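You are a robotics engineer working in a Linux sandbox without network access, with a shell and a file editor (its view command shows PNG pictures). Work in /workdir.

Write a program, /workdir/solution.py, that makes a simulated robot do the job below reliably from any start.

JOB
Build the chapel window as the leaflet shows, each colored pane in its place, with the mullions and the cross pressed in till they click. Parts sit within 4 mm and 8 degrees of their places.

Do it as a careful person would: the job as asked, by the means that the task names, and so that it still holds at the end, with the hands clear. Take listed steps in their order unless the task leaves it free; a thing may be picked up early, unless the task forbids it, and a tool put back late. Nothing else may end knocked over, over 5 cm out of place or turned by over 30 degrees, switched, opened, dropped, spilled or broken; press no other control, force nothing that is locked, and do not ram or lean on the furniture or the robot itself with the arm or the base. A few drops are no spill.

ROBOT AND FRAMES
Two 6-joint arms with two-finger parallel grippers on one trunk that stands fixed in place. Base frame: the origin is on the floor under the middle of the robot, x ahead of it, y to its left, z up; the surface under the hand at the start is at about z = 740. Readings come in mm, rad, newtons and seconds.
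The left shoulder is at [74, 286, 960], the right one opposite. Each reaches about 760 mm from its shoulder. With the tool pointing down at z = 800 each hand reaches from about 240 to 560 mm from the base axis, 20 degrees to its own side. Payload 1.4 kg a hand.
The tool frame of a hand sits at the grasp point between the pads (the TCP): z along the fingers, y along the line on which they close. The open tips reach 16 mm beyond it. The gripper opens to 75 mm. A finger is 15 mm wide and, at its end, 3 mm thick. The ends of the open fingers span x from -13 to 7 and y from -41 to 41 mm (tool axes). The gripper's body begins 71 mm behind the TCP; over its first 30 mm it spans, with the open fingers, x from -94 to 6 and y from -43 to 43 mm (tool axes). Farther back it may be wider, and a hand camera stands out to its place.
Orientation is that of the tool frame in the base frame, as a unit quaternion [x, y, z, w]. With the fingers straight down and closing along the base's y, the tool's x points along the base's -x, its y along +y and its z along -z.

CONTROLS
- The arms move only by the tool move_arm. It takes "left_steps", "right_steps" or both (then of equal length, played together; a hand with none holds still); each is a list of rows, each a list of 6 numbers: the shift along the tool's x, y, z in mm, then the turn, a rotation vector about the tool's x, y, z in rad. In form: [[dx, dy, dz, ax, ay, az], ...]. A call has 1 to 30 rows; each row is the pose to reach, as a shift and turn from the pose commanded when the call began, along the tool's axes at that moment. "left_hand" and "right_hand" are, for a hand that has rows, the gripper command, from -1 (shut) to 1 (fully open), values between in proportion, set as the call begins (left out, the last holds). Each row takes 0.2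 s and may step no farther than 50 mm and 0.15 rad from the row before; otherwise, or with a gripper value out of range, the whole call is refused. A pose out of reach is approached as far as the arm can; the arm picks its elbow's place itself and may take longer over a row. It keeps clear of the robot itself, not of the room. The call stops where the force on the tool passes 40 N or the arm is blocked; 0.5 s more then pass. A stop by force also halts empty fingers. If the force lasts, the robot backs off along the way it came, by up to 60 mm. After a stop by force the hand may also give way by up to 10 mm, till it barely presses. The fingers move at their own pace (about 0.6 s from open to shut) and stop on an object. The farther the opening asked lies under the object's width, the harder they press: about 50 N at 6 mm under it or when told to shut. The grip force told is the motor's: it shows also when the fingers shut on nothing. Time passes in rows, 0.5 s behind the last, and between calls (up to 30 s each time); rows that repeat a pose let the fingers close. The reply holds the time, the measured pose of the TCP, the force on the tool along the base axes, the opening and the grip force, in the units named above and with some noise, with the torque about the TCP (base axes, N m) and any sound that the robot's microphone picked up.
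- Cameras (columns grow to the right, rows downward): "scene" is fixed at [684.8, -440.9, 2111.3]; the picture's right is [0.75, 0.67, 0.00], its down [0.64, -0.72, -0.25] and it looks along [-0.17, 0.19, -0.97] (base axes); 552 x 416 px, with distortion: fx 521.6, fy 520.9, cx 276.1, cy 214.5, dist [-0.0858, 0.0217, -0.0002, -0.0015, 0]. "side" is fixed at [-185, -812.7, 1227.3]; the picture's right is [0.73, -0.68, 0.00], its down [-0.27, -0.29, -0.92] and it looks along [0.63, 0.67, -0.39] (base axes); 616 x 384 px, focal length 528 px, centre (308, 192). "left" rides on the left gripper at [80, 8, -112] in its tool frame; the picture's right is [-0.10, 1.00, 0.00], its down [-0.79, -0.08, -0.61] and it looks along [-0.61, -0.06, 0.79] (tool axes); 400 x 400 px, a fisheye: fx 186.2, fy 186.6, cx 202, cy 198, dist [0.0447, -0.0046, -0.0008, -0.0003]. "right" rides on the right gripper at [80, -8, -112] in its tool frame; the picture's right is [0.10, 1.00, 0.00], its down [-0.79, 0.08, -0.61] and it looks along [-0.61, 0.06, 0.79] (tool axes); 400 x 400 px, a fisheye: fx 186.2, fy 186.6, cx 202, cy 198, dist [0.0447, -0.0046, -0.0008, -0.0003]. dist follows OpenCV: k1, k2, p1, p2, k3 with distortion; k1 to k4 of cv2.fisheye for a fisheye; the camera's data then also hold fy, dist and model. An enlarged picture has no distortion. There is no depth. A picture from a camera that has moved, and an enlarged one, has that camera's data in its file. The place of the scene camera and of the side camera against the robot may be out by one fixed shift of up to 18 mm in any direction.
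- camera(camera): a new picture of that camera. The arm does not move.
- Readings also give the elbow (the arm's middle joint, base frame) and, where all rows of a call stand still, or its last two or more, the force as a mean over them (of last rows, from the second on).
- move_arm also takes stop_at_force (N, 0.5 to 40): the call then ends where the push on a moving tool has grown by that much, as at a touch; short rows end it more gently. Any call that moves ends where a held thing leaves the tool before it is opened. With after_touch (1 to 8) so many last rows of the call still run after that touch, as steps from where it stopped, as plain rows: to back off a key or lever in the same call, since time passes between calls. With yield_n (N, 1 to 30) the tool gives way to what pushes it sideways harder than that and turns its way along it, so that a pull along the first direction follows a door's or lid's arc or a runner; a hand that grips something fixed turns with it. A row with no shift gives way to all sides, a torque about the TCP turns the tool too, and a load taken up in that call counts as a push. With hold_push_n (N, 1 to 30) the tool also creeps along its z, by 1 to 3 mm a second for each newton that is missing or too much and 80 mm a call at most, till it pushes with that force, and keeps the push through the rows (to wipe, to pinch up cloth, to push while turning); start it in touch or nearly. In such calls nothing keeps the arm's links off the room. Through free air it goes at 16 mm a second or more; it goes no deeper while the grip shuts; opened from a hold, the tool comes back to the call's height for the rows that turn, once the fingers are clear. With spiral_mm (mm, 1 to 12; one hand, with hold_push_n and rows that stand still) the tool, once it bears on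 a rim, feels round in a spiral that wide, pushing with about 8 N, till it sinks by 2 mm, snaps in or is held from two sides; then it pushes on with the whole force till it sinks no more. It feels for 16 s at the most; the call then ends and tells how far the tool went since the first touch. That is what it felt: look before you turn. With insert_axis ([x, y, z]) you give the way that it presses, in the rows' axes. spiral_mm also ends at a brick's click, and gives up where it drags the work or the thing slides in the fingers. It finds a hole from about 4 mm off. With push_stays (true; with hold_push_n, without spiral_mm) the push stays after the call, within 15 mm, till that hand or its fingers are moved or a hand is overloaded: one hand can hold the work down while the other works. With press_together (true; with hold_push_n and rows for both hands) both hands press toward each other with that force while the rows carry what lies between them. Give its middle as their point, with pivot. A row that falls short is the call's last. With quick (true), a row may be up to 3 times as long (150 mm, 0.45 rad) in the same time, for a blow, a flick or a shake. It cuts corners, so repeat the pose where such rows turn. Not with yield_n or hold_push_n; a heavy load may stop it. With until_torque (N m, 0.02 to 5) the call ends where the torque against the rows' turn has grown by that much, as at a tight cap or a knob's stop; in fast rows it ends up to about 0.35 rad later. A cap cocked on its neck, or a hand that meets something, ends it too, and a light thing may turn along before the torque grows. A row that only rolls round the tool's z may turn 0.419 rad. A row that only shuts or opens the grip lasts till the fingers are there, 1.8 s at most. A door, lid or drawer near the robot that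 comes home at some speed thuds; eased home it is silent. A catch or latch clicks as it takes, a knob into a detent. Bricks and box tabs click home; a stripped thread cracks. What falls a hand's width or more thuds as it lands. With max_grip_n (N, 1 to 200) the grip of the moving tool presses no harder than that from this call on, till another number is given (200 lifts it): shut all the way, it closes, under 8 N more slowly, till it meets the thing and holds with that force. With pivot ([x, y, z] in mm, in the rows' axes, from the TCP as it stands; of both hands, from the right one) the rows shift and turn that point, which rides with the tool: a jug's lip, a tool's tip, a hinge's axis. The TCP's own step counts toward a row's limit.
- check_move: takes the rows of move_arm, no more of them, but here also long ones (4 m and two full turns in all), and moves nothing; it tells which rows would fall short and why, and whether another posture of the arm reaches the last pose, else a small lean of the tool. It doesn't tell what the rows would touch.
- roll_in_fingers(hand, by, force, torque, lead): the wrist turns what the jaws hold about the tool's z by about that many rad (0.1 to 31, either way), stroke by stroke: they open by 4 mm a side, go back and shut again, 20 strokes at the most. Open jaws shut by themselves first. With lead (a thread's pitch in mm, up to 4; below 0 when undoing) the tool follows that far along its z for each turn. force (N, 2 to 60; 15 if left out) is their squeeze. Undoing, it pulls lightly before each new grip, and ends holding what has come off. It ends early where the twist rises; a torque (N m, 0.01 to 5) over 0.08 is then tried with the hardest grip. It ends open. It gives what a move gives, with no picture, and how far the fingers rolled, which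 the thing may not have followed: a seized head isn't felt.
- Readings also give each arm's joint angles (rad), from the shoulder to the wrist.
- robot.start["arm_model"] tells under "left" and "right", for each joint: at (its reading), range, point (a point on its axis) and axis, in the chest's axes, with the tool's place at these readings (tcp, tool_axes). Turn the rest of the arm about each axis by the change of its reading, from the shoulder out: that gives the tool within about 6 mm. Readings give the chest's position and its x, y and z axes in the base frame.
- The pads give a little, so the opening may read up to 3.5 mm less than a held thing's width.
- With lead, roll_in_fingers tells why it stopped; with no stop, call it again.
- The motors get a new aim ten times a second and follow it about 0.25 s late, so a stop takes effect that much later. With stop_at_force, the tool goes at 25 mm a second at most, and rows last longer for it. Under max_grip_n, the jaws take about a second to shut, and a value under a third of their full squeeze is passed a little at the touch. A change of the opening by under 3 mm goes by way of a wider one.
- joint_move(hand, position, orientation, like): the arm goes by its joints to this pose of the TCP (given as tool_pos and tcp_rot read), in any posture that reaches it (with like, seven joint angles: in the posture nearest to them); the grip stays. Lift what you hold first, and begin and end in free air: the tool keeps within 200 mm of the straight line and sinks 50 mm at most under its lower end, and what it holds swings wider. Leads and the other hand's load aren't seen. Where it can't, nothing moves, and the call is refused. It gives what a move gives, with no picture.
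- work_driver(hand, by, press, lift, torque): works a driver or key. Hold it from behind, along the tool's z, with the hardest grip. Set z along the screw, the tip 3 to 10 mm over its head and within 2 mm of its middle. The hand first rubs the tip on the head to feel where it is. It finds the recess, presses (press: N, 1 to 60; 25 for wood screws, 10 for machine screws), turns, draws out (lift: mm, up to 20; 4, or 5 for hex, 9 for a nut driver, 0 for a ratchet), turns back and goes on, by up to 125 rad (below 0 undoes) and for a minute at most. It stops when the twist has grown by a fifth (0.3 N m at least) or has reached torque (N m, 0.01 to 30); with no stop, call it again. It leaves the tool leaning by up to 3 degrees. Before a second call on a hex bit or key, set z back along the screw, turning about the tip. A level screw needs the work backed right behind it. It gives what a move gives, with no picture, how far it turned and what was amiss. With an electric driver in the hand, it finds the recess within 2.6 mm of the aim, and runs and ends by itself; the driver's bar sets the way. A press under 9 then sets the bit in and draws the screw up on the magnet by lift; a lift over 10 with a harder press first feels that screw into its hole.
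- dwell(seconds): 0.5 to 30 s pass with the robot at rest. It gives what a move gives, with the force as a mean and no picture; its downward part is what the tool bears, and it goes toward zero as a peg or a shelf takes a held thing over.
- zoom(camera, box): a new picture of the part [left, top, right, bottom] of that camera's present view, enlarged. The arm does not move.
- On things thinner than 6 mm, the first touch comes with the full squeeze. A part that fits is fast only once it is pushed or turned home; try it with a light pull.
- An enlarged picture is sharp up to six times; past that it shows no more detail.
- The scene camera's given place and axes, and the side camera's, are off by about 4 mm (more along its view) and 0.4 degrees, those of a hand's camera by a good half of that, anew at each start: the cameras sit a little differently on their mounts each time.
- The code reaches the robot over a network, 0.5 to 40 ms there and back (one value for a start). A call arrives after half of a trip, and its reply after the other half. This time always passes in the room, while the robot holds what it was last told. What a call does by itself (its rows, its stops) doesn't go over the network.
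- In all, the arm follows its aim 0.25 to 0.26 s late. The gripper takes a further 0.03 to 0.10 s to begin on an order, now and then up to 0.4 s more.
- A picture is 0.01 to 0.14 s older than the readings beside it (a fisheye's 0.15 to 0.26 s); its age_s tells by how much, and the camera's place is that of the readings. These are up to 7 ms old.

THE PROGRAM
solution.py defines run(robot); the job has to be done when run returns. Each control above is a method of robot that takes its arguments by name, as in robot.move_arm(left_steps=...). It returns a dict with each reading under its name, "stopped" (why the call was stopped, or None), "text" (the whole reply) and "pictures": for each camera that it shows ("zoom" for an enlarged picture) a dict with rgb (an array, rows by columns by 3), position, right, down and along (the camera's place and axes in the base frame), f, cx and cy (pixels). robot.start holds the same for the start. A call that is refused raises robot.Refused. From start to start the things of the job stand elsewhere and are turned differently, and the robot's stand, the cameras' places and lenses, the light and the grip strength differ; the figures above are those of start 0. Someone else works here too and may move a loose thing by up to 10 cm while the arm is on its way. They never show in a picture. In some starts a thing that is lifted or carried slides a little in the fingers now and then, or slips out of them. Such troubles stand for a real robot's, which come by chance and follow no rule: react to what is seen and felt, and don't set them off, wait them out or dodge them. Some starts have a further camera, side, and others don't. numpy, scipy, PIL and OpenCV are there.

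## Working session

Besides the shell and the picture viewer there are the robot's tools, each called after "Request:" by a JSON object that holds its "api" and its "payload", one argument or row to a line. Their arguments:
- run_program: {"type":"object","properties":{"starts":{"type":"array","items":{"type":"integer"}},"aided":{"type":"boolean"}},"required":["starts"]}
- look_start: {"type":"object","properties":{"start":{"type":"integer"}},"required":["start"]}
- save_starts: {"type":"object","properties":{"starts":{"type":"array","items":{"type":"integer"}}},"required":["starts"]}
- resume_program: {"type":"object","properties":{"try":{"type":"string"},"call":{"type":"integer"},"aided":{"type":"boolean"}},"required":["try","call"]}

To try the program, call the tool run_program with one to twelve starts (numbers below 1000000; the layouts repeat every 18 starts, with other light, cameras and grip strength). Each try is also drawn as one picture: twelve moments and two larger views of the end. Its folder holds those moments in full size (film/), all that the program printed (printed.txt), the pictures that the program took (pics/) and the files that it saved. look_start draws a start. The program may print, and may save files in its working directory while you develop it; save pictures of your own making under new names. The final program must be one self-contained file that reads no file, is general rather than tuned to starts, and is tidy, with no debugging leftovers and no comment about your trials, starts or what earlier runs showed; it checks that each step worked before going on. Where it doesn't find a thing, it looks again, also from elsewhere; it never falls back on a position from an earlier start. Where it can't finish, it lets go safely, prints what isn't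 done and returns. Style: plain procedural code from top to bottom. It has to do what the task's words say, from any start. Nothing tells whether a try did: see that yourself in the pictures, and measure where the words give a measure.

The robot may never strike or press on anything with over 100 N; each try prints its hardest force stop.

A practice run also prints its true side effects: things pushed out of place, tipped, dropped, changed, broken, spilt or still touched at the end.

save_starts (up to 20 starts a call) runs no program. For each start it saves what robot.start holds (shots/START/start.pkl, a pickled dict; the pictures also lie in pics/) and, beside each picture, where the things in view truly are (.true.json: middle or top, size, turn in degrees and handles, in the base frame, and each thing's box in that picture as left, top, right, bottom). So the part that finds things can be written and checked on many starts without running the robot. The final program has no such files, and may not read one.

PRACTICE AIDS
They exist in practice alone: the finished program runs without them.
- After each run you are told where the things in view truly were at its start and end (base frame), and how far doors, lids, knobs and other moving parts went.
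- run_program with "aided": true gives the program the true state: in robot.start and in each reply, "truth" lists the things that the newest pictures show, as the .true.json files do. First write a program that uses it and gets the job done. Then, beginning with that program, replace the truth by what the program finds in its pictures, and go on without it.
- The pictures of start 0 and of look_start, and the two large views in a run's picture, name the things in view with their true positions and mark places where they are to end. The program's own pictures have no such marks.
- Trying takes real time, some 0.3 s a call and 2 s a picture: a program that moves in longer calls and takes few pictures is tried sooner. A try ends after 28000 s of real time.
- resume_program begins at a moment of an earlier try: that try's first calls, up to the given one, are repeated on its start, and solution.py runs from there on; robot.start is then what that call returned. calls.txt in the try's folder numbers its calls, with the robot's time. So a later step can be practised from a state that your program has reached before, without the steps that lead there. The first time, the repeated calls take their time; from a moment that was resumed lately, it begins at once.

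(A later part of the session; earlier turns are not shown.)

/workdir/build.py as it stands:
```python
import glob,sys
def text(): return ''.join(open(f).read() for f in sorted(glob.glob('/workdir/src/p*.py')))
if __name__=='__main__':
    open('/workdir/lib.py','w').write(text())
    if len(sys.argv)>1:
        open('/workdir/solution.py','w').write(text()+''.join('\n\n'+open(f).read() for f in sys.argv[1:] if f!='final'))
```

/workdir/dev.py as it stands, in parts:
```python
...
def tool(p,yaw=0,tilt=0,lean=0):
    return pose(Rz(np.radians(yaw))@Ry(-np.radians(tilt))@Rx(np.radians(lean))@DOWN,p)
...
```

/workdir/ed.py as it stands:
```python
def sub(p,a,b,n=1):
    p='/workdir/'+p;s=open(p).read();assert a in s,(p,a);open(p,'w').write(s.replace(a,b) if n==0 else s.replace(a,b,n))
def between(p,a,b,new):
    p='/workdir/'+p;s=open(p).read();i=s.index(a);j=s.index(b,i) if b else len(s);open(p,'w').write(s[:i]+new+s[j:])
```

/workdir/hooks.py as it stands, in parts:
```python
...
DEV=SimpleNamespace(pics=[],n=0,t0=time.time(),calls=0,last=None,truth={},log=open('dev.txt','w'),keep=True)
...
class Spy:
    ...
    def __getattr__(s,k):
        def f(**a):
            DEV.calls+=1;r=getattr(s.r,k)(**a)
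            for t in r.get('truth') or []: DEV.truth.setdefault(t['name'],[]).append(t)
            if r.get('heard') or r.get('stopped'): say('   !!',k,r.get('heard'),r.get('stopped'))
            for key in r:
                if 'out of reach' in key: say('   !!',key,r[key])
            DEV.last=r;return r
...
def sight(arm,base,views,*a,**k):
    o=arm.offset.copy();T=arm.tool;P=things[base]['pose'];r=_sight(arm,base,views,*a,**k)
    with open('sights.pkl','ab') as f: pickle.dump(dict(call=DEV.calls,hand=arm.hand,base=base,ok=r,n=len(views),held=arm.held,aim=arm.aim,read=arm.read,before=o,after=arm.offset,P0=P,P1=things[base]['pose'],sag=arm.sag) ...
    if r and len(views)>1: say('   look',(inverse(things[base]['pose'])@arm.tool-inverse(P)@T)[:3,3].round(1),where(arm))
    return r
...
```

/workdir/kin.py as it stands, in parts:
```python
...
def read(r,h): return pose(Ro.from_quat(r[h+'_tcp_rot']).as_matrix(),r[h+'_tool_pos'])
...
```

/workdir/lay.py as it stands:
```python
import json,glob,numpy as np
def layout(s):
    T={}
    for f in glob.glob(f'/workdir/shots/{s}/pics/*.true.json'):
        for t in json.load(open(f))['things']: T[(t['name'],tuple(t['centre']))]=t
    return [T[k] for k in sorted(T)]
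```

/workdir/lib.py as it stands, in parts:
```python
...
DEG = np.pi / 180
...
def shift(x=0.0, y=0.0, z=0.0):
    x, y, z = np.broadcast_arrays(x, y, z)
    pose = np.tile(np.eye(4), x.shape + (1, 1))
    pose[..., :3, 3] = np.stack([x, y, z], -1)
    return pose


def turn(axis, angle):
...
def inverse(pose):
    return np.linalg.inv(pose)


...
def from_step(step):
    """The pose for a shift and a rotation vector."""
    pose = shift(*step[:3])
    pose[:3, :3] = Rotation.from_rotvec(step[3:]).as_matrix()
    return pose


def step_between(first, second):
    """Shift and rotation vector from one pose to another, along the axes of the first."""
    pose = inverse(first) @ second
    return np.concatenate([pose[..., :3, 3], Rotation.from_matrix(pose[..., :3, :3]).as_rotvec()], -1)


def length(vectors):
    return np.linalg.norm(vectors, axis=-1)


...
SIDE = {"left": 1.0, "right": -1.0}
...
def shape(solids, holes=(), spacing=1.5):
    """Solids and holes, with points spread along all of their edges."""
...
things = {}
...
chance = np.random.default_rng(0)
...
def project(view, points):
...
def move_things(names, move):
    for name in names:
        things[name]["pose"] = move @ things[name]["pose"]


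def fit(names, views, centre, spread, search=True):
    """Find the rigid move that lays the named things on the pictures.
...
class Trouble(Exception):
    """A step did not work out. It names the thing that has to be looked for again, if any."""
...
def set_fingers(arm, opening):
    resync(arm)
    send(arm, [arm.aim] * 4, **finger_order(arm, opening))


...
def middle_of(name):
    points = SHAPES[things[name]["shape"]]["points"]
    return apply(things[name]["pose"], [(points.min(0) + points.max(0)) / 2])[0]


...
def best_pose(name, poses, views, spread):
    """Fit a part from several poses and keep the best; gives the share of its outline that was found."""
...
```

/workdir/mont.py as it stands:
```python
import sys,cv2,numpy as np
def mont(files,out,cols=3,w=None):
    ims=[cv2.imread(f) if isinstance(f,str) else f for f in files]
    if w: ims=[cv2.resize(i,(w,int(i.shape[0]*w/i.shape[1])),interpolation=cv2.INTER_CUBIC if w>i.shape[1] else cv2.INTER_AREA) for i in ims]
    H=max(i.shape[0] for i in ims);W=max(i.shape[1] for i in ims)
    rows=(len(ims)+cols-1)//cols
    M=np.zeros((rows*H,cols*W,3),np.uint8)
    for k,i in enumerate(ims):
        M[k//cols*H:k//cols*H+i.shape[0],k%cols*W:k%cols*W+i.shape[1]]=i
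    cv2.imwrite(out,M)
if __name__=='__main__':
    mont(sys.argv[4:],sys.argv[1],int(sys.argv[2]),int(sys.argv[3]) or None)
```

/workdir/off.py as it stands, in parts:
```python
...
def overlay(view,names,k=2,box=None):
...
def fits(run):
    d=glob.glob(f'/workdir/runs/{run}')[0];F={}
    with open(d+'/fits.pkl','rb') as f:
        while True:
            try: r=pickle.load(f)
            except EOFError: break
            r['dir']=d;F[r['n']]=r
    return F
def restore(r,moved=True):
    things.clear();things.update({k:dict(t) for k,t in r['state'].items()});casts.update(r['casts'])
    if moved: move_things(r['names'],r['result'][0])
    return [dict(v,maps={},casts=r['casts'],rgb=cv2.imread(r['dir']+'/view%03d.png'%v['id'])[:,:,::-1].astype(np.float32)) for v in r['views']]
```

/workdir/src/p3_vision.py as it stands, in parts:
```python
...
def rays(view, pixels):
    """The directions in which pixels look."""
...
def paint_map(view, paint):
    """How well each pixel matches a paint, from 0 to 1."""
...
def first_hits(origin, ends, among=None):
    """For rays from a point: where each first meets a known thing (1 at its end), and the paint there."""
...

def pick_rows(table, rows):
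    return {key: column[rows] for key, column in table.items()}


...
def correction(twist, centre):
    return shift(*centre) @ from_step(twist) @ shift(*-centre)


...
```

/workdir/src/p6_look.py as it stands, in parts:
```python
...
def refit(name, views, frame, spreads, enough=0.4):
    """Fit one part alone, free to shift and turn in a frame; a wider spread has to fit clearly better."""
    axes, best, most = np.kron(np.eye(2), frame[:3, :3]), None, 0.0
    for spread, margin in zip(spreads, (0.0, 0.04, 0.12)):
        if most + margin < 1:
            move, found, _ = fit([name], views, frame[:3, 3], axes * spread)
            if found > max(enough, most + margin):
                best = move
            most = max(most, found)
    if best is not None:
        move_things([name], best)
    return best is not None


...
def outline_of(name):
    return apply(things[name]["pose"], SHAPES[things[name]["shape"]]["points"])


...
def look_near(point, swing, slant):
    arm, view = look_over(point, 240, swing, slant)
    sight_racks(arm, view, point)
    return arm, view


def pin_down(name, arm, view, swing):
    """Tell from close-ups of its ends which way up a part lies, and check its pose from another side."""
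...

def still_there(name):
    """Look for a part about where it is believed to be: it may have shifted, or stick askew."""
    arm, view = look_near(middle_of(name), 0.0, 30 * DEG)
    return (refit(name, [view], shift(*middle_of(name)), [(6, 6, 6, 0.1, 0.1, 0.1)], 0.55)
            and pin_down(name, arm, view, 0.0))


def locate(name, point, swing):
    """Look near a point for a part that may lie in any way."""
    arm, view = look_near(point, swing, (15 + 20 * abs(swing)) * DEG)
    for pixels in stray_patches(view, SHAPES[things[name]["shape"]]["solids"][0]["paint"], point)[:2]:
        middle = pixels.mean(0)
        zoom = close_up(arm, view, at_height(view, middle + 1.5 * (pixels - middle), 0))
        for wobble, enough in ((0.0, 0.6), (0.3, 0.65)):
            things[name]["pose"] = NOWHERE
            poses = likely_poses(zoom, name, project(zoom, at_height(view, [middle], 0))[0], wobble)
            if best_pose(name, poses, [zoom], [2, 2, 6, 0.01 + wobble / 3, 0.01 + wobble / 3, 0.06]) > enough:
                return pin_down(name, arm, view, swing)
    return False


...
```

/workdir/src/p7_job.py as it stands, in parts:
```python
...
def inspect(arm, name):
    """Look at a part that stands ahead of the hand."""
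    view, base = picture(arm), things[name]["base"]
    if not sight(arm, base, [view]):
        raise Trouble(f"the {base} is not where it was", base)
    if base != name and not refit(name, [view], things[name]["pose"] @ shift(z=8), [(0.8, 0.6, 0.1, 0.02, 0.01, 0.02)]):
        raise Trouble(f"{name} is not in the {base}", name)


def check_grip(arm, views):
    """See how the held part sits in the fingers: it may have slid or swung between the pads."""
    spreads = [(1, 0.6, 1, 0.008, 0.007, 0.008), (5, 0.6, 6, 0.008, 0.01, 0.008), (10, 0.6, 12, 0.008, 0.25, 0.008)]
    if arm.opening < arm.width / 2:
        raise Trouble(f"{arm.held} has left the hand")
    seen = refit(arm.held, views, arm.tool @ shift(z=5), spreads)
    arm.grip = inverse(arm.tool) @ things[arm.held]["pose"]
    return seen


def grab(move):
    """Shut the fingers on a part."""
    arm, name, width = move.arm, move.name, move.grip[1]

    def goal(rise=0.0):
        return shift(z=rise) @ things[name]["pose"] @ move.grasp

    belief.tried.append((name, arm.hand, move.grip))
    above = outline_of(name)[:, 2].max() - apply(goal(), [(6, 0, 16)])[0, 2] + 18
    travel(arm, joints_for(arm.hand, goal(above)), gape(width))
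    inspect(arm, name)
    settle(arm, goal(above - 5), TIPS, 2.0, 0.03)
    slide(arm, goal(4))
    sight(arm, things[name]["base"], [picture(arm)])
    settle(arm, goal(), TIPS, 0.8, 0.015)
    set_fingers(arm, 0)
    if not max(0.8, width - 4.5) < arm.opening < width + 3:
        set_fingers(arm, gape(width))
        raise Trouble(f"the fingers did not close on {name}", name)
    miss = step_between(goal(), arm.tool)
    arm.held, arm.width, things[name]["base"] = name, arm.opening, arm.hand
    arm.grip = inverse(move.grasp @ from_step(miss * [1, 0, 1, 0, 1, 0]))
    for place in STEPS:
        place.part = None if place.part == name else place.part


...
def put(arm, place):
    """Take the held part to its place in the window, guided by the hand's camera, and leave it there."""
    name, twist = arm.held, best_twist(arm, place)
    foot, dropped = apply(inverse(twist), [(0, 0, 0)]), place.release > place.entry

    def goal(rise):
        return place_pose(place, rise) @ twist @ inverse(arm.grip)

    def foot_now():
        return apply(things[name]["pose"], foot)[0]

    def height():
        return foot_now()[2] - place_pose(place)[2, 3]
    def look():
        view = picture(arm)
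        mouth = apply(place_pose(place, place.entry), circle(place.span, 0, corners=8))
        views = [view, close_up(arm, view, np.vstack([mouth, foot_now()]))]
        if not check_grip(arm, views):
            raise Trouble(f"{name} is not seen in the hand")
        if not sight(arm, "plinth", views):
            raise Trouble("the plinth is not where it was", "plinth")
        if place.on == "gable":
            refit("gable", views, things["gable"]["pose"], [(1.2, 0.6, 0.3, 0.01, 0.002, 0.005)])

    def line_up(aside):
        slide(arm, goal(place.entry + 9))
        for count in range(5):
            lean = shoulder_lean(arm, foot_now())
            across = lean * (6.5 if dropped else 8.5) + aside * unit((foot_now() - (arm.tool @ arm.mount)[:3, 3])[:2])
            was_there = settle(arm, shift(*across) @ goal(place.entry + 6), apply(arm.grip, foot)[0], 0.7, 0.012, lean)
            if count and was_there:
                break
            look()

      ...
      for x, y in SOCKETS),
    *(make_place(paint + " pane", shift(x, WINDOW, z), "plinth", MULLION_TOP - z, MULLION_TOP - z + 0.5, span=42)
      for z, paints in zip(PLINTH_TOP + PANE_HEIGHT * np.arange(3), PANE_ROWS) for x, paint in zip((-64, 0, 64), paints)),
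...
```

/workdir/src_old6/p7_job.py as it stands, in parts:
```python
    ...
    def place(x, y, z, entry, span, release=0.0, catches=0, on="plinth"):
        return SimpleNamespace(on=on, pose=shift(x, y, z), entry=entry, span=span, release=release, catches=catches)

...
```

View /workdir/v/b.png

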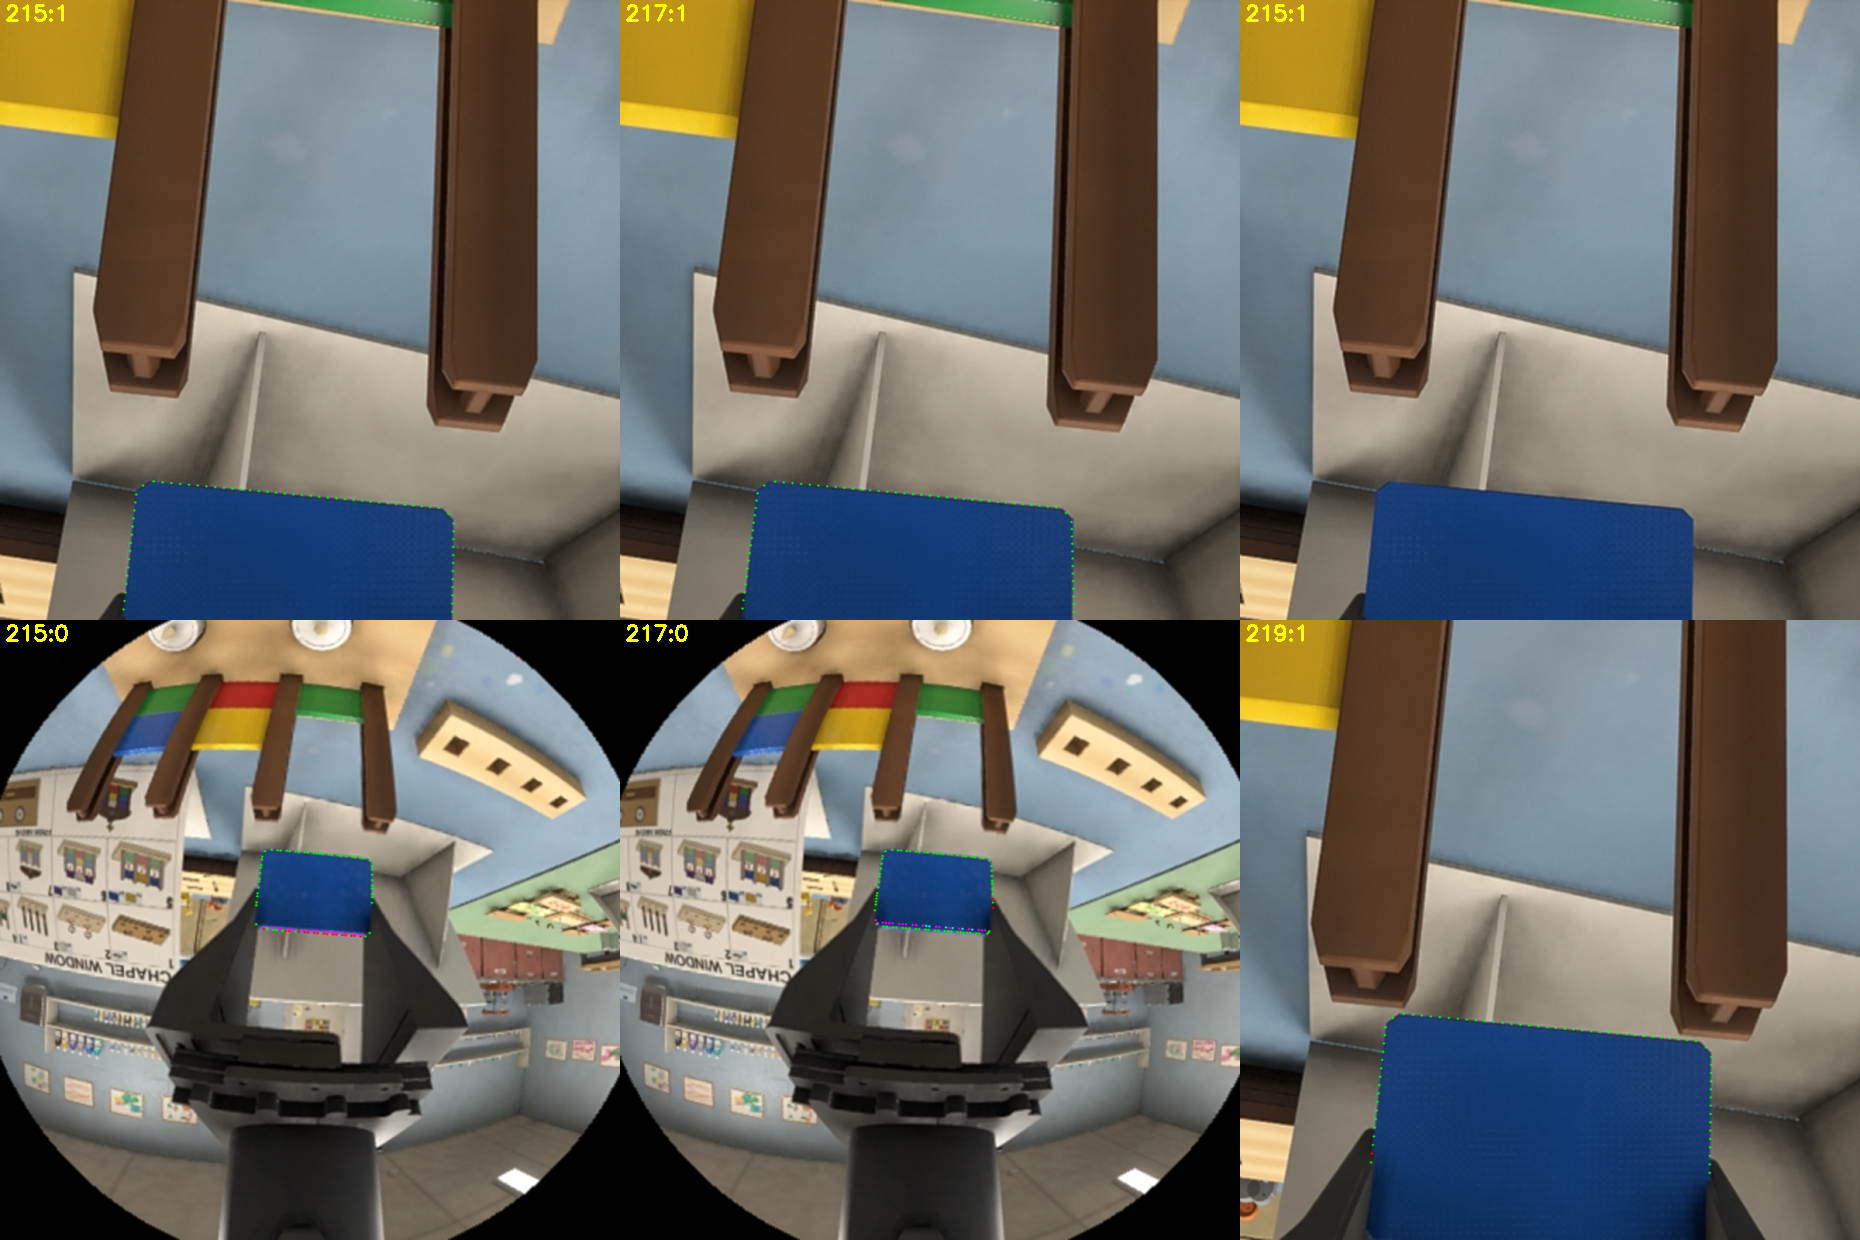

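```bash
cd /workdir && cat > t54.py <<'E'
exec(open('off.py').read())
np.set_printoptions(precision=1)
for run in sys.argv[1:]:
    F=fits(run);seq={};seen=set()
    for n,r in F.items():
        nm=r['names'][0]
        if len(r['names'])==1 and r['state'][nm]['base'] in SIDE and r['views'][0]['id'] not in seen and 'pane' in nm:
            seen.add(r['views'][0]['id']);seq.setdefault(nm,[]).append(r)
    for nm,R in seq.items():
        out='';g0=None
        for r in R[:4]:
            V=restore(r,False);hand=things[nm]['base'];T=things[hand+' palm']['pose']
            if g0 is None: g0=inverse(T)@things[nm]['pose'];flat=abs(g0[1,1])>.7
            things[nm]['pose']=T@g0;frame=T@shift(z=5);axes=np.kron(np.eye(2),frame[:3,:3])
            S0=axes*(1,.6,1,.008,.007,.008)
            down=np.r_[0,0,5,0,0,0];S1=np.c_[axes*(1,.6,1,.008,.1,.008),down];S1=np.linalg.cholesky(S1@S1.T)
            f0=fit([nm],V,frame[:3,3],S0)[1];m,f1,left=fit([nm],V,frame[:3,3],S1)
            tw=step_between(frame,m@frame);sd=np.sqrt(np.diag(axes.T@left@left.T@axes))
            out+=' | %.2f %.2f x%4.1f z%4.1f p%5.1f(%.1f)'%(f0,f1,tw[0],tw[2],tw[4]/DEG,sd[4]/DEG)
        print(run[-2:],nm[-1],things[nm]['shape'][:3],'F' if flat else ' ',out)
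E
(python3 t54.py 032_start47 032_start50 032_start37 > a.txt & python3 t54.py 032_start40 032_start48 032_start51 > b.txt; wait); cat a.txt b.txt | cut -c1-150
```

```text
47 2 gre    | 0.98 0.98 x 0.4 z-1.2 p  1.5(0.5) | 1.00 1.00 x 1.3 z-2.2 p -1.1(0.3) | 0.99 1.00 x 0.9 z-1.7 p -0.5(0.2) | 1.00 1.00 x 0.9 z-1.6 p -0.3
47 9 red    | 0.97 1.00 x 0.5 z-1.2 p -0.8(0.5) | 1.00 0.99 x 0.9 z-1.7 p -0.8(0.3) | 0.97 0.97 x 0.9 z-1.8 p -1.0(0.2)
47 4 gre    | 0.89 0.89 x 0.7 z-1.2 p -0.8(0.7) | 1.00 1.00 x 1.3 z-1.8 p -1.9(0.3) | 1.00 1.00 x 0.8 z-1.3 p -1.1(0.3) | 1.00 1.00 x 0.7 z-1.2 p -1.0
47 6 blu    | 0.98 0.98 x 0.1 z-0.2 p  0.1(0.6) | 1.00 1.00 x 0.9 z-1.0 p -0.9(0.3) | 0.99 0.99 x 0.6 z-0.6 p -0.4(0.2) | 1.00 0.99 x 0.6 z-0.7 p -0.6
47 3 yel    | 1.00 0.97 x 0.5 z-0.9 p -0.8(0.5) | 0.97 0.97 x 0.9 z-1.4 p -1.2(0.3) | 0.99 0.99 x 0.6 z-1.2 p -0.8(0.2)
47 7 blu    | 0.98 0.98 x 0.5 z-2.5 p  0.4(0.7) | 1.00 1.00 x 1.4 z-3.3 p -1.1(0.4) | 0.99 0.99 x 1.0 z-2.8 p -0.7(0.3) | 0.99 0.99 x 1.5 z-3.4 p -1.4
47 8 pur    | 1.00 1.00 x 1.6 z-1.9 p -0.0(0.5) | 1.00 1.00 x 2.3 z-2.7 p -0.8(0.3) | 0.99 0.99 x 2.0 z-2.5 p -0.4(0.2) | 0.99 0.99 x 2.0 z-2.5 p -0.4
50 4 gre    | 0.97 0.97 x 0.5 z-0.6 p -0.1(0.7) | 0.94 0.94 x 1.5 z-1.7 p -1.8(0.4) | 0.91 0.92 x 1.4 z-1.7 p -1.7(0.4) | 0.93 0.93 x 1.3 z-1.6 p -1.4
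50 9 red    | 0.97 0.97 x 1.0 z-0.8 p -0.2(0.7) | 0.93 0.94 x 1.8 z-2.2 p -1.2(0.4) | 0.92 0.92 x 1.8 z-2.3 p -1.1(0.4)
50 2 gre    | 1.00 0.98 x 0.5 z-1.1 p -0.6(0.7) | 0.92 0.91 x 1.2 z-1.9 p -1.7(0.4) | 0.93 0.88 x 1.1 z-1.8 p -1.6(0.4) | 0.93 0.88 x 1.0 z-1.8 p -1.5
50 6 blu    | 0.97 0.95 x 0.2 z-0.7 p -1.1(0.8) | 0.93 0.93 x 0.8 z-1.4 p -1.7(0.5) | 0.91 0.88 x 0.8 z-1.5 p -1.7(0.4) | 0.93 0.88 x 0.7 z-1.4 p -1.4
50 3 yel    | 1.00 1.00 x 0.4 z-1.1 p -0.1(0.6) | 0.92 0.92 x 1.2 z-1.8 p -1.6(0.4) | 0.91 0.91 x 1.1 z-1.7 p -1.4(0.4) | 0.90 0.90 x 1.1 z-1.7 p -1.6
50 7 blu    | 0.84 0.79 x 1.0 z 0.5 p -1.7(1.2) | 0.81 1.00 x 4.6 z-4.2 p -6.4(0.4) | 0.80 0.83 x 3.0 z-2.2 p -4.3(0.7)
50 1 pur    | 0.97 0.97 x 0.5 z-1.2 p -0.6(0.6) | 0.95 0.96 x 1.4 z-2.4 p -2.0(0.4) | 0.94 0.94 x 1.6 z-2.6 p -2.4(0.4) | 0.95 0.94 x 1.4 z-2.5 p -2.2
50 5 whi    | 1.00 1.00 x 0.1 z-1.1 p -0.1(0.7) | 0.84 0.86 x 1.6 z-1.5 p -2.5(0.4) | 0.91 0.89 x 1.5 z-1.5 p -2.1(0.4)
50 8 pur    | 0.97 0.97 x 1.4 z-1.6 p -1.1(1.1) | 0.86 0.99 x 3.8 z-3.7 p -5.8(0.5) | 0.82 0.99 x 3.5 z-3.4 p -5.3(0.5) | 0.82 0.98 x 3.6 z-3.6 p -5.3
37 4 gre    | 0.97 0.98 x 1.5 z-0.2 p -4.4(1.4) | 0.97 0.97 x 2.3 z-1.7 p -4.9(0.8) | 0.93 0.98 x 2.4 z-1.7 p -5.6(0.7) | 0.94 0.96 x 2.5 z-1.7 p -5.8
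37 9 red F  | 0.97 0.95 x-0.6 z-2.1 p  3.5(0.4) | 0.96 0.96 x 2.2 z 1.9 p -0.5(0.4) | 0.87 0.88 x 2.2 z 1.4 p -0.2(0.4)
40 4 gre    | 0.93 0.94 x 0.1 z-0.3 p -0.6(1.0) | 0.88 1.00 x 2.8 z-1.8 p -6.7(0.5) | 0.91 0.92 x 1.3 z-1.7 p -2.6(0.6) | 0.90 0.93 x 1.4 z-1.7 p -2.7
40 9 red F  | 0.91 0.93 x 0.6 z 0.8 p  1.1(1.6) | 0.92 0.93 x-0.1 z-0.4 p -1.3(1.3) | 0.92 0.92 x 0.5 z 0.1 p  0.0(1.1) | 0.89 0.88 x 0.7 z 0.2 p  0.4
40 2 gre    | 0.97 0.97 x 0.3 z-0.8 p  1.3(0.6) | 0.99 1.00 x 1.4 z-2.1 p -1.2(0.3) | 0.99 1.00 x 1.3 z-1.9 p -1.0(0.2)
40 6 blu    | 0.86 0.94 x 2.1 z-1.0 p -4.7(0.9) | 0.89 0.99 x 3.2 z-2.4 p -6.4(0.5) | 0.88 0.98 x 3.0 z-2.1 p -6.3(0.4)
40 3 yel    | 0.93 0.93 x 0.8 z-1.5 p -0.7(0.7) | 0.98 1.00 x 1.9 z-2.7 p -2.8(0.3) | 1.00 0.99 x 1.6 z-2.4 p -2.2(0.3)
40 7 blu F  | 0.92 0.89 x 0.5 z-0.4 p -0.7(2.7) | 0.98 0.98 x 1.5 z 1.8 p  0.2(1.0) | 0.86 0.87 x 1.8 z 0.5 p -0.5(0.7) | 0.88 0.89 x 1.4 z 0.7 p -1.3
40 1 pur    | 0.87 0.98 x 1.8 z-0.7 p -6.4(0.7) | 0.91 0.98 x 2.7 z-2.9 p -6.5(0.6) | 0.92 0.90 x 1.6 z-2.5 p -3.6(0.6) | 0.91 0.99 x 2.5 z-2.3 p -6.4
40 5 whi    | 0.97 1.00 x 0.7 z-1.5 p -0.5(0.7) | 0.81 0.81 x 1.3 z-2.5 p -2.3(0.5) | 0.91 0.96 x 1.4 z-2.6 p -2.4(0.4)
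40 8 pur F  | 0.79 0.85 x 1.8 z 3.3 p  3.3(0.4) | 0.86 0.87 x 3.6 z 3.4 p  0.0(0.5) | 0.92 0.93 x 3.8 z 3.1 p  0.4(0.4)
48 2 gre    | 1.00 1.00 x 0.3 z-0.5 p  1.3(0.5) | 1.00 1.00 x 0.7 z-1.2 p -0.3(0.2) | 0.97 0.98 x 1.0 z-0.9 p -1.9(0.5) | 0.99 1.00 x 1.5 z-1.4 p -2.5
48 9 red F  | 0.93 0.96 x 0.6 z 0.6 p  2.8(1.7) | 0.94 0.95 x 0.3 z-0.2 p  1.5(1.5) | 0.88 0.88 x-0.5 z-1.2 p -1.7(1.2)
48 4 gre    | 0.67 0.78 x 0.1 z 0.6 p  7.1(1.7) | 0.90 0.91 x 0.3 z-0.8 p  1.3(1.4) | 0.98 0.96 x 2.6 z-1.6 p -6.3(0.6)
48 6 blu    | 0.82 0.82 x 0.3 z-0.4 p -0.7(0.6) | 0.99 0.99 x 0.9 z-1.5 p -0.9(0.2) | 1.00 1.00 x 1.0 z-0.1 p -0.5(0.5) | 0.97 0.97 x 1.4 z-0.9 p -0.8
48 3 yel    | 0.98 0.98 x 0.5 z-1.3 p -2.2(0.5) | 0.99 0.99 x 0.8 z-1.8 p -1.1(0.3) | 1.00 1.00 x-0.6 z 0.0 p -1.0(0.5) | 0.99 0.99 x-0.6 z-0.3 p -1.2
48 7 blu    | 0.88 0.80 x-0.0 z-1.1 p  3.4(1.5) | 0.93 0.85 x 0.6 z-3.7 p  6.8(1.4) | 0.96 0.89 x 2.9 z-5.6 p -0.5(1.0)
48 1 pur    | 1.00 1.00 x 0.8 z-1.0 p -2.2(0.5) | 0.99 0.99 x 1.1 z-2.2 p -1.8(0.2) | 1.00 0.98 x 0.6 z-0.8 p -1.1(0.5) | 0.99 0.99 x 1.1 z-1.6 p -1.6
48 5 whi    | 1.00 1.00 x 0.3 z-1.4 p  0.0(0.6) | 0.73 0.71 x 0.8 z-2.0 p -1.7(0.4) | 0.98 0.98 x-0.8 z-0.9 p  0.0(0.5) | 0.89 0.89 x-1.1 z-0.8 p -0.3
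48 8 pur    | 0.90 0.91 x 1.6 z-1.9 p -3.2(0.9) | 0.86 0.96 x 2.7 z-3.3 p -4.4(0.6) | 0.87 0.94 x 1.6 z-2.7 p -1.9(0.7) | 0.85 0.95 x 2.7 z-3.2 p -4.6
51 4 gre    | 0.97 0.98 x 0.3 z-1.0 p -1.0(0.6) | 0.93 0.93 x 1.2 z-1.6 p -2.6(0.4) | 0.98 0.99 x 1.0 z-1.7 p -2.3(0.3) | 0.99 0.99 x 1.1 z-1.7 p -2.3
51 9 red F  | 0.97 0.95 x 0.7 z 0.9 p  1.1(1.1) | 0.78 0.75 x 0.6 z 0.5 p  0.9(0.7) | 0.90 0.90 x 1.0 z-0.5 p  0.4(0.7)
51 2 gre F  | 0.93 0.93 x-0.6 z-0.8 p -0.3(1.3) | 0.92 0.90 x 0.2 z-0.0 p  5.3(1.9) | 0.93 0.95 x-0.5 z-0.8 p  4.3(1.5) | 0.97 0.94 x-1.3 z-1.5 p -2.3
51 6 blu    | 0.97 0.98 x 0.1 z-0.6 p -0.9(0.7) | 0.95 0.94 x 0.9 z-1.4 p -2.3(0.4) | 1.00 1.00 x 0.9 z-1.4 p -2.1(0.3)
51 3 yel    | 0.86 0.99 x 2.7 z-1.2 p -5.9(0.7) | 0.94 0.95 x 3.6 z-2.0 p -7.6(0.4) | 0.85 0.91 x 3.0 z-1.7 p -6.2(0.4) | 0.85 0.95 x 2.8 z-1.5 p -5.8
51 7 blu F  | 0.93 0.93 x 0.3 z-1.3 p -0.4(0.4) | 0.96 0.98 x 0.2 z-1.0 p -0.8(0.5) | 0.93 0.92 x-0.2 z-0.8 p -0.6(0.4)
51 1 pur    | 0.98 0.97 x 1.1 z-1.8 p -1.7(0.5) | 0.98 0.98 x 1.5 z-2.1 p -2.2(0.3) | 1.00 1.00 x 1.7 z-2.3 p -2.8(0.3) | 1.00 1.00 x 1.6 z-2.3 p -2.5
51 5 whi    | 0.86 0.76 x-0.4 z-1.9 p  8.5(2.3) | 0.89 0.89 x 0.7 z-2.5 p  2.9(1.1) | 0.86 0.86 x 1.5 z-3.0 p  0.2(1.0) | 0.85 0.89 x 1.1 z-2.9 p  1.6
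51 8 pur F  | 0.98 0.95 x-0.1 z-0.5 p -5.4(0.9) | 0.95 0.96 x 0.2 z-1.4 p  0.9(0.5) | 0.90 0.91 x-0.4 z-1.1 p -0.1(0.4) | 0.92 0.91 x 0.1 z-1.8 p  0.0
```

```bash
cd /workdir && cat > t55.py <<'E'
exec(open('off.py').read())
ims=[]
for a in sys.argv[1:]:
    run,k=a.split(':');nm='pane '+k;F=fits(run)
    R=[r for r in F.values() if r['names']==[nm] and r['state'][nm]['base'] in SIDE]
    r=R[-1];V=restore(r,False);T=things[things[nm]['base']+' palm']['pose'];g=inverse(R[0]['state'][things[nm]['base']+' palm']['pose'])@R[0]['state'][nm]['pose']
    things[nm]['pose']=T@g;frame=T@shift(z=5);axes=np.kron(np.eye(2),frame[:3,:3])
    m,f,_=fit([nm],V,frame[:3,3],axes*(3,.6,3,.008,.005,.008));move_things([nm],m)
    u=project(V[0],middle_of(nm));im=overlay(V[0],[nm],7,(u[0]-44,u[1]-44,u[0]+44,u[1]+44));ims.append(cv2.resize(im,(600,600)));cv2.putText(ims[-1],a+' %.2f'%f,(5,20),0,.6,(0,255,255),2)
mont(ims,'v/a.png',3)
E
python3 t55.py 032_start50:8 032_start40:6 032_start51:3 032_start37:4 032_start48:8 032_start50:1
```

```text
(no output)
```

View /workdir/v/a.png

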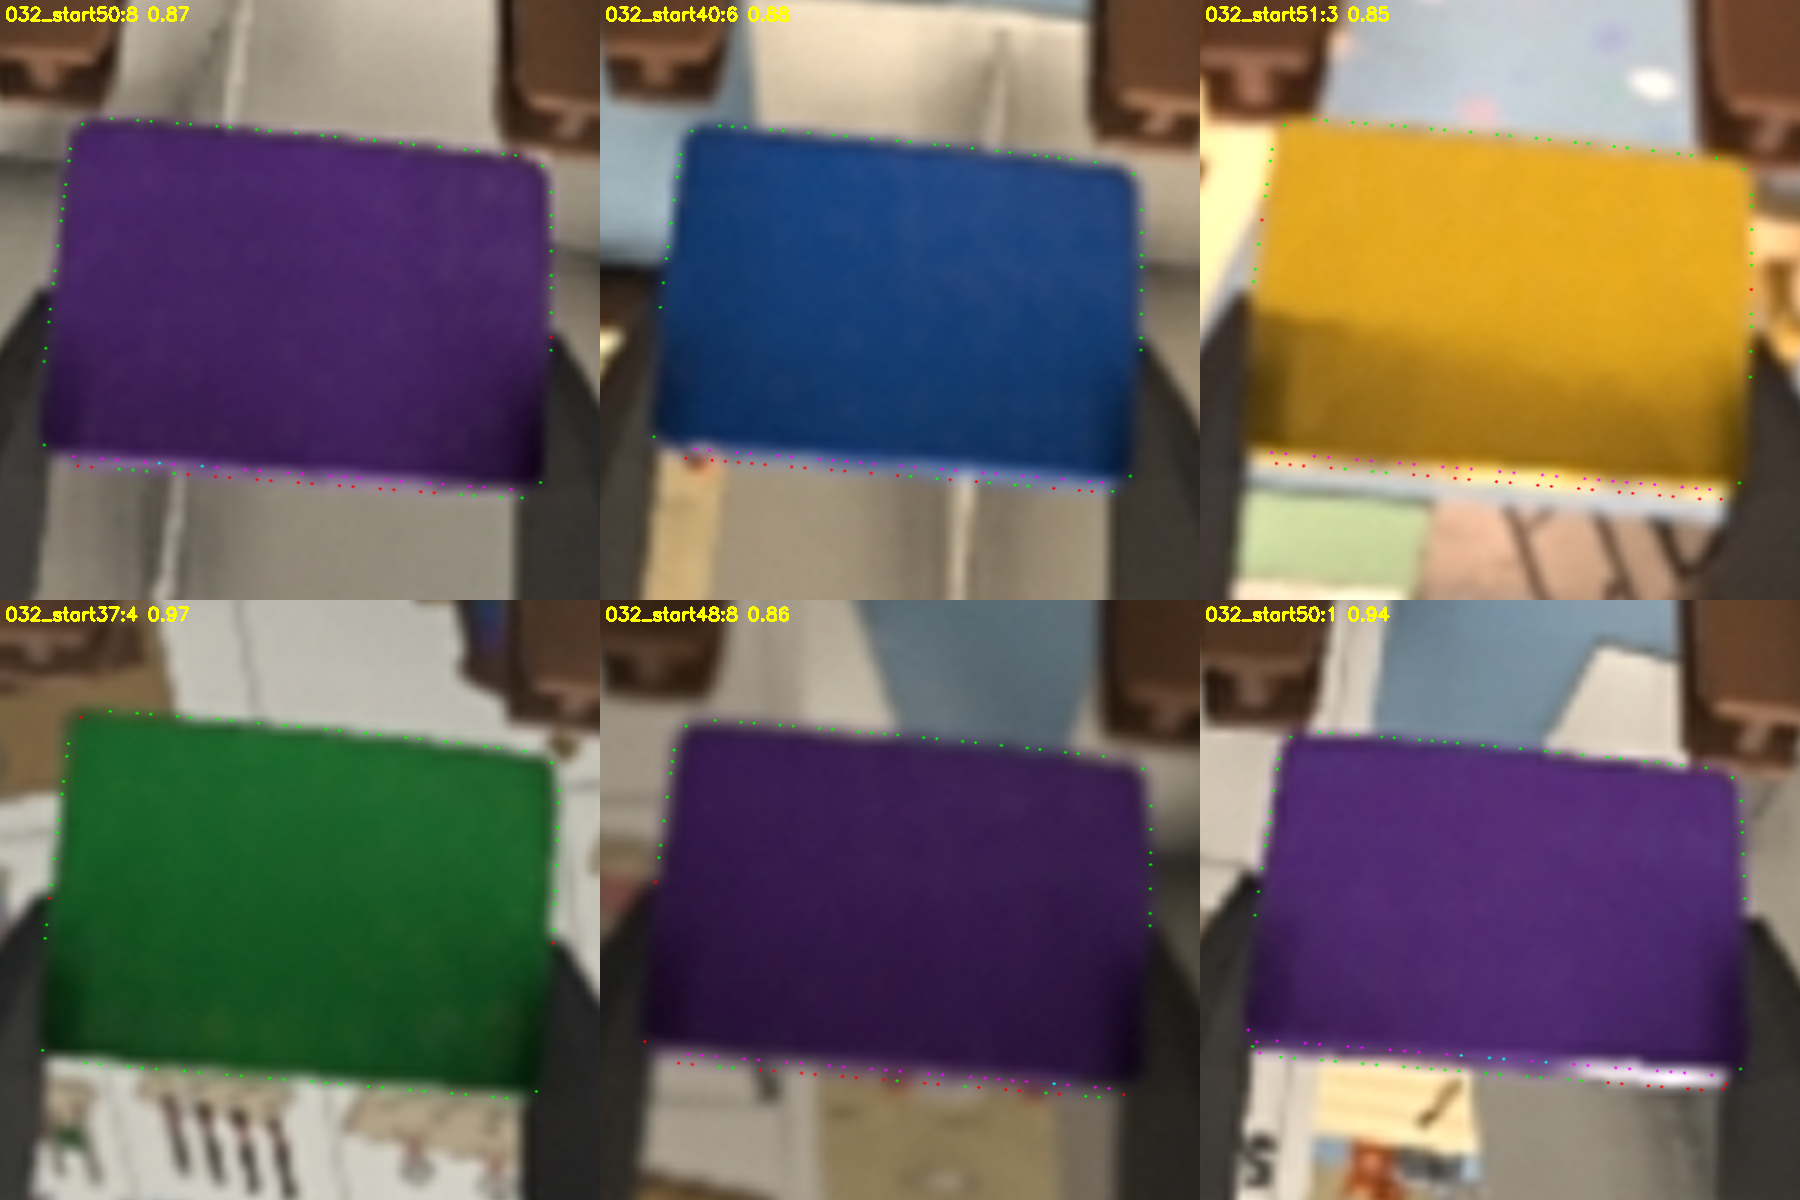

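```bash
cd /workdir && ls runs/032_start47 | grep -v -E "^view|^ck" | head -20; ls runs/032_start47/pics | head -6; ls runs/032_start47/pics | wc -l; sed -n '461,466p' runs/032_start47/calls.txt | cut -c1-300; cat e9.py | head -60
```

```text
calls.txt
dev.txt
end.pkl
film
film.png
fits.pkl
pics
printed.txt
sights.pkl
solution.py
tr_0841_left.png
tr_0841_right.png
tr_0841_scene.png
tr_0845_left.png
tr_0845_right.png
tr_0845_scene.png
tr_0849_left.png
tr_0849_right.png
tr_0849_scene.png
tr_0853_left.png
000_left.json
000_left.png
000_right.json
000_right.png
000_scene.json
000_scene.png
688
461 885.4 s zoom
462 888.2 s move_arm
463 888.2 s camera
464 888.2 s zoom
465 891.2 s move_arm
466 892.7 s move_arm
def tell(robot,cam='scene'):
    r=robot.camera(camera=cam)
    return ' '.join('%s%d:%.0f/%.0f/%.0f t%d'%(t['name'][-7:-6],t['centre'][1],t['foot_top_z'][0],t['centre'][2],t['foot_top_z'][1],t['tilt']) for t in r.get('truth') or [] if 'mull' in t['name'] or 'gable' in t['name'])
def press_home(arm, catches):
    for push in (3, 5, 8):
        drive(arm, [joints_for(arm.hand, shift(z=-1.5) @ arm.tool)], push)
        say("push", push, arm.force, belief.latched,arm.opening)
        if belief.latched >= catches:
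            break
@guarded
def run(robot):
    resume(robot,'/workdir/runs/022_start11/ck06.pkl');belief.latched=3
    steps=leaflet()
    reseat('mullion 3',steps[3][1],4);say(tell(robot))
    place=steps[15][1];place.release=place.entry+3
    move=plan_move('gable',things['gable']['pose'],place);arm=move.arm
    pick(move);put(move);say(tell(robot))
    place=steps[16][1]
    move=plan_move('cross',things['cross']['pose'],place);arm=move.arm
    pick(move);checkpoint(16)
    _travel=travel
    def tr(arm,*a):
        _travel(arm,*a);send(arm,[arm.aim]*4,max_grip_n=2.5);say('light',arm.opening,DEV.last[arm.hand+'_grasp_force'])
    globals()['travel']=tr
    put(move)
    say('END',belief.latched,tell(robot))
```

```bash
cd /workdir && cat > t56.py <<'E'
exec(open('off.py').read())
np.set_printoptions(precision=2)
F=fits('032_start37');nm='pane 9';P0=F[153]['state'][nm]['pose']
for n in (144,147,150,153,158):
    V=restore(F[n],False);pl=things['plinth']['pose'];P=pl@inverse(F[153]['state']['plinth']['pose'])@P0
    things[nm]['pose']=P;things[nm]['base']=nm;mid=shift(z=20)
    for rep in range(2):
        poses=[P@mid@from_step(chance.normal(size=6)*[6,6,8,.2,.2,.2])@inverse(mid) for _ in range(12)]
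        t=time.time();f=best_pose(nm,poses,V[:1],[5,5,5,.08,.08,.08])
        d=step_between(P@mid,things[nm]['pose']@mid);print(n,'%.2f'%f,d[:3],d[3:]/DEG,'%.1fs'%(time.time()-t))
    poses=[P@mid@shift(z=z)@turn(Y,a*DEG)@inverse(mid) for a,z in ((0,0),(-15,-9),(15,-9),(-28,-15),(28,-15))]
    f=best_pose(nm,poses,V[:1],[2,2,4,.06,.06,.06]);d=step_between(P@mid,things[nm]['pose']@mid);print(n,'  in plane %.2f'%f,d[:3],d[3:]/DEG)
E
python3 t56.py
```

```text
144 1.00 [  0.01   0.25 -14.39] [  6.81 -25.1    1.61] 1.1s
144 1.00 [ -1.34   0.61 -15.08] [  3.8  -24.75   5.08] 1.1s
144   in plane 1.00 [ -1.45   0.15 -14.99] [  0.12 -24.78  -1.07]
147 0.89 [ -2.67   0.92 -14.84] [ -0.64 -23.35  -4.87] 1.2s
147 0.92 [ -0.27  -3.06 -16.01] [  0.72 -28.39   4.42] 1.0s
147   in plane 0.93 [ -0.97  -1.68 -15.55] [  0.3  -26.55   0.33]
150 0.50 [ 7.61 -9.51 -8.14] [ -0.09 -16.18 -24.38] 1.0s
150 0.47 [ -1.14 -10.77  -9.81] [ -7.13 -13.09  -0.91] 1.0s
150   in plane 0.53 [ -1.7   -0.66 -14.49] [  1.5  -23.95  -1.09]
153 0.94 [ -3.96   1.24 -13.04] [  1.86 -13.99  -4.7 ] 1.3s
153 0.97 [ -5.79   1.51 -13.06] [  0.66 -24.44  -0.82] 1.1s
153   in plane 0.97 [ -1.05  -0.2  -15.77] [  1.54 -22.75  -1.11]
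158 0.91 [ -7.76   0.42 -11.71] [  1.26 -22.53   0.6 ] 1.1s
158 1.00 [ -3.88   1.35 -13.6 ] [  0.94 -20.88   1.18] 1.1s
158   in plane 0.97 [ -2.09   1.76 -14.5 ] [  0.8  -20.86   1.07]
```

```bash
cd /workdir && rm -rf src_old10 && cp -r src src_old10 && python3 - <<'E'
from ed import *
between('src/p6_look.py','def still_there(name):','def locate(','''def still_there(name):
    """Look for a part about where it is believed to be: it may have shifted, or stick askew."""
    believed, middle = things[name]["pose"], middle_of(name)
    arm, view = look_near(middle, 0.0, 30 * DEG)
    for wobble, enough in ((0.01, 0.88), (0.2, 0.65)):
        moves = chance.normal(size=(16, 6)) * [6, 6, 6, wobble, wobble, 0.2]
        poses = [correction(move, middle) @ believed for move in moves]
        if best_pose(name, poses, [view], [5, 5, 5, 0.4 * wobble, 0.4 * wobble, 0.08]) > enough:
            return pin_down(name, arm, view, 0.0)
    return False


''')
sub('src/p3_vision.py','''def pick_rows(table, rows):''','''def gold_covered(view, pose):
    """How much more gold than other paints the cross covers at a pose; in glare, gold looks like wood."""
    eye, pixels = view["pose"][:3, 3], np.argwhere(np.ones(view["rgb"].shape[:2]))[:, ::-1]
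    covered = np.isfinite(first_hits(eye, eye + rays(view, pixels), [{"shape": "cross", "pose": pose}])[0])
    return (paint_map(view, "gold") + 0.5 * paint_map(view, "wood") - 0.5).ravel()[covered].sum()


def pick_rows(table, rows):''')
sub('src/p7_job.py','''    if base != name and not refit(''','''    turned = things[name]["pose"] @ turn(Z, np.pi / 2)
    if base == "holder" and gold_covered(view, turned) > gold_covered(view, things[name]["pose"]):
        things[name]["pose"] = turned
        raise Trouble("the cross stands the other way")
    if base != name and not refit(''')
between('src/p7_job.py','def check_grip(','def grab(','''def check_grip(arm, views):
    """See how the held part sits in the fingers: it may have slid down or swung between the pads."""
    spreads = [(1, 0.6, 1, 0.008, 0.007, 0.008), (1.2, 0.6, 6, 0.008, 0.01, 0.008), (10, 0.6, 12, 0.008, 0.25, 0.008)]
    if arm.opening < arm.width / 2:
        raise Trouble(f"{arm.held} has left the hand")
    plumb = arm.tool @ shift(z=5) @ turn(Y, np.arctan2(arm.tool[2, 0], arm.tool[2, 2]))
    seen = refit(arm.held, views, plumb, spreads)
    arm.grip = inverse(arm.tool) @ things[arm.held]["pose"]
    return seen


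''')
sub('src/p6_look.py','zip(spreads, (0.0, 0.04, 0.12))','zip(spreads, (0.0, 0.04, 0.2))')
sub('src/p7_job.py','''    set_fingers(arm, 0)
    if not max(0.8''','''    if length(step_between(goal(), arm.tool)[:3]) > 6:
        raise Trouble(f"the hand does not get to {name}", name)
    set_fingers(arm, 0)
    if not max(0.8''')
sub('src/p7_job.py','MULLION_TOP - z + 0.5, span=42','MULLION_TOP - z - 3, span=42')
sub('src/p7_job.py','place.release > place.entry\n','place.release > 0 and not place.catch\n')
sub('src/p7_job.py','lean * (6.5 if dropped else 8.5)','lean * min(8.5, place.entry + 7 - place.release)')
sub('src/p7_job.py','np.vstack([mouth, foot_now()])','np.vstack([mouth, outline_of(name) if dropped else foot_now()])')
sub('hooks.py','''            if r.get('heard') or''','''            if k=='camera': DEV.seen=r.get('truth')
            if r.get('heard') or''')
sub('hooks.py','sag=arm.sag),f)','''sag=arm.sag,truth=getattr(DEV,'seen',None),fit=DEV.n,eye=views[0]['pose'],part=dict(things[arm.held]) if arm.held else None),f)''')
E
python3 - <<'E'
exec(open('/workdir/off.py').read())
for d in sorted(glob.glob('runs/029_*')+glob.glob('runs/030*')+glob.glob('runs/031*')+glob.glob('runs/032*')):
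    F=fits(d.split('/')[1]);C=[r for r in F.values() if r['names']==['cross'] and r['state']['cross']['base']=='holder'][:1]
    for r in C:
        v=restore(r,False)[0];P=things['cross']['pose'];print(d[5:],'%.0f %.0f'%(gold_covered(v,P),gold_covered(v,P@turn(Z,np.pi/2))),end=' | ')
E
```

```text
029_start21 427 265 | 029_start26 516 290 | 029_start28 337 171 | 030_start20 380 223 | 030_start22 246 67 | 030_start25 242 67 | 030_start29 230 38 | 031_start39 439 264 | 031_start42 577 330 | 031_start45 222 16 | 032_start40 316 63 | 032_start43 365 270 | 032_start48 477 320 | 032_start49 420 266 | 032_start50 360 110 | 032_start51 339 483 | 
```

```bash
cd /workdir && python3 build.py hooks.py && python3 -c "import solution"
```

```text
(no output)
```

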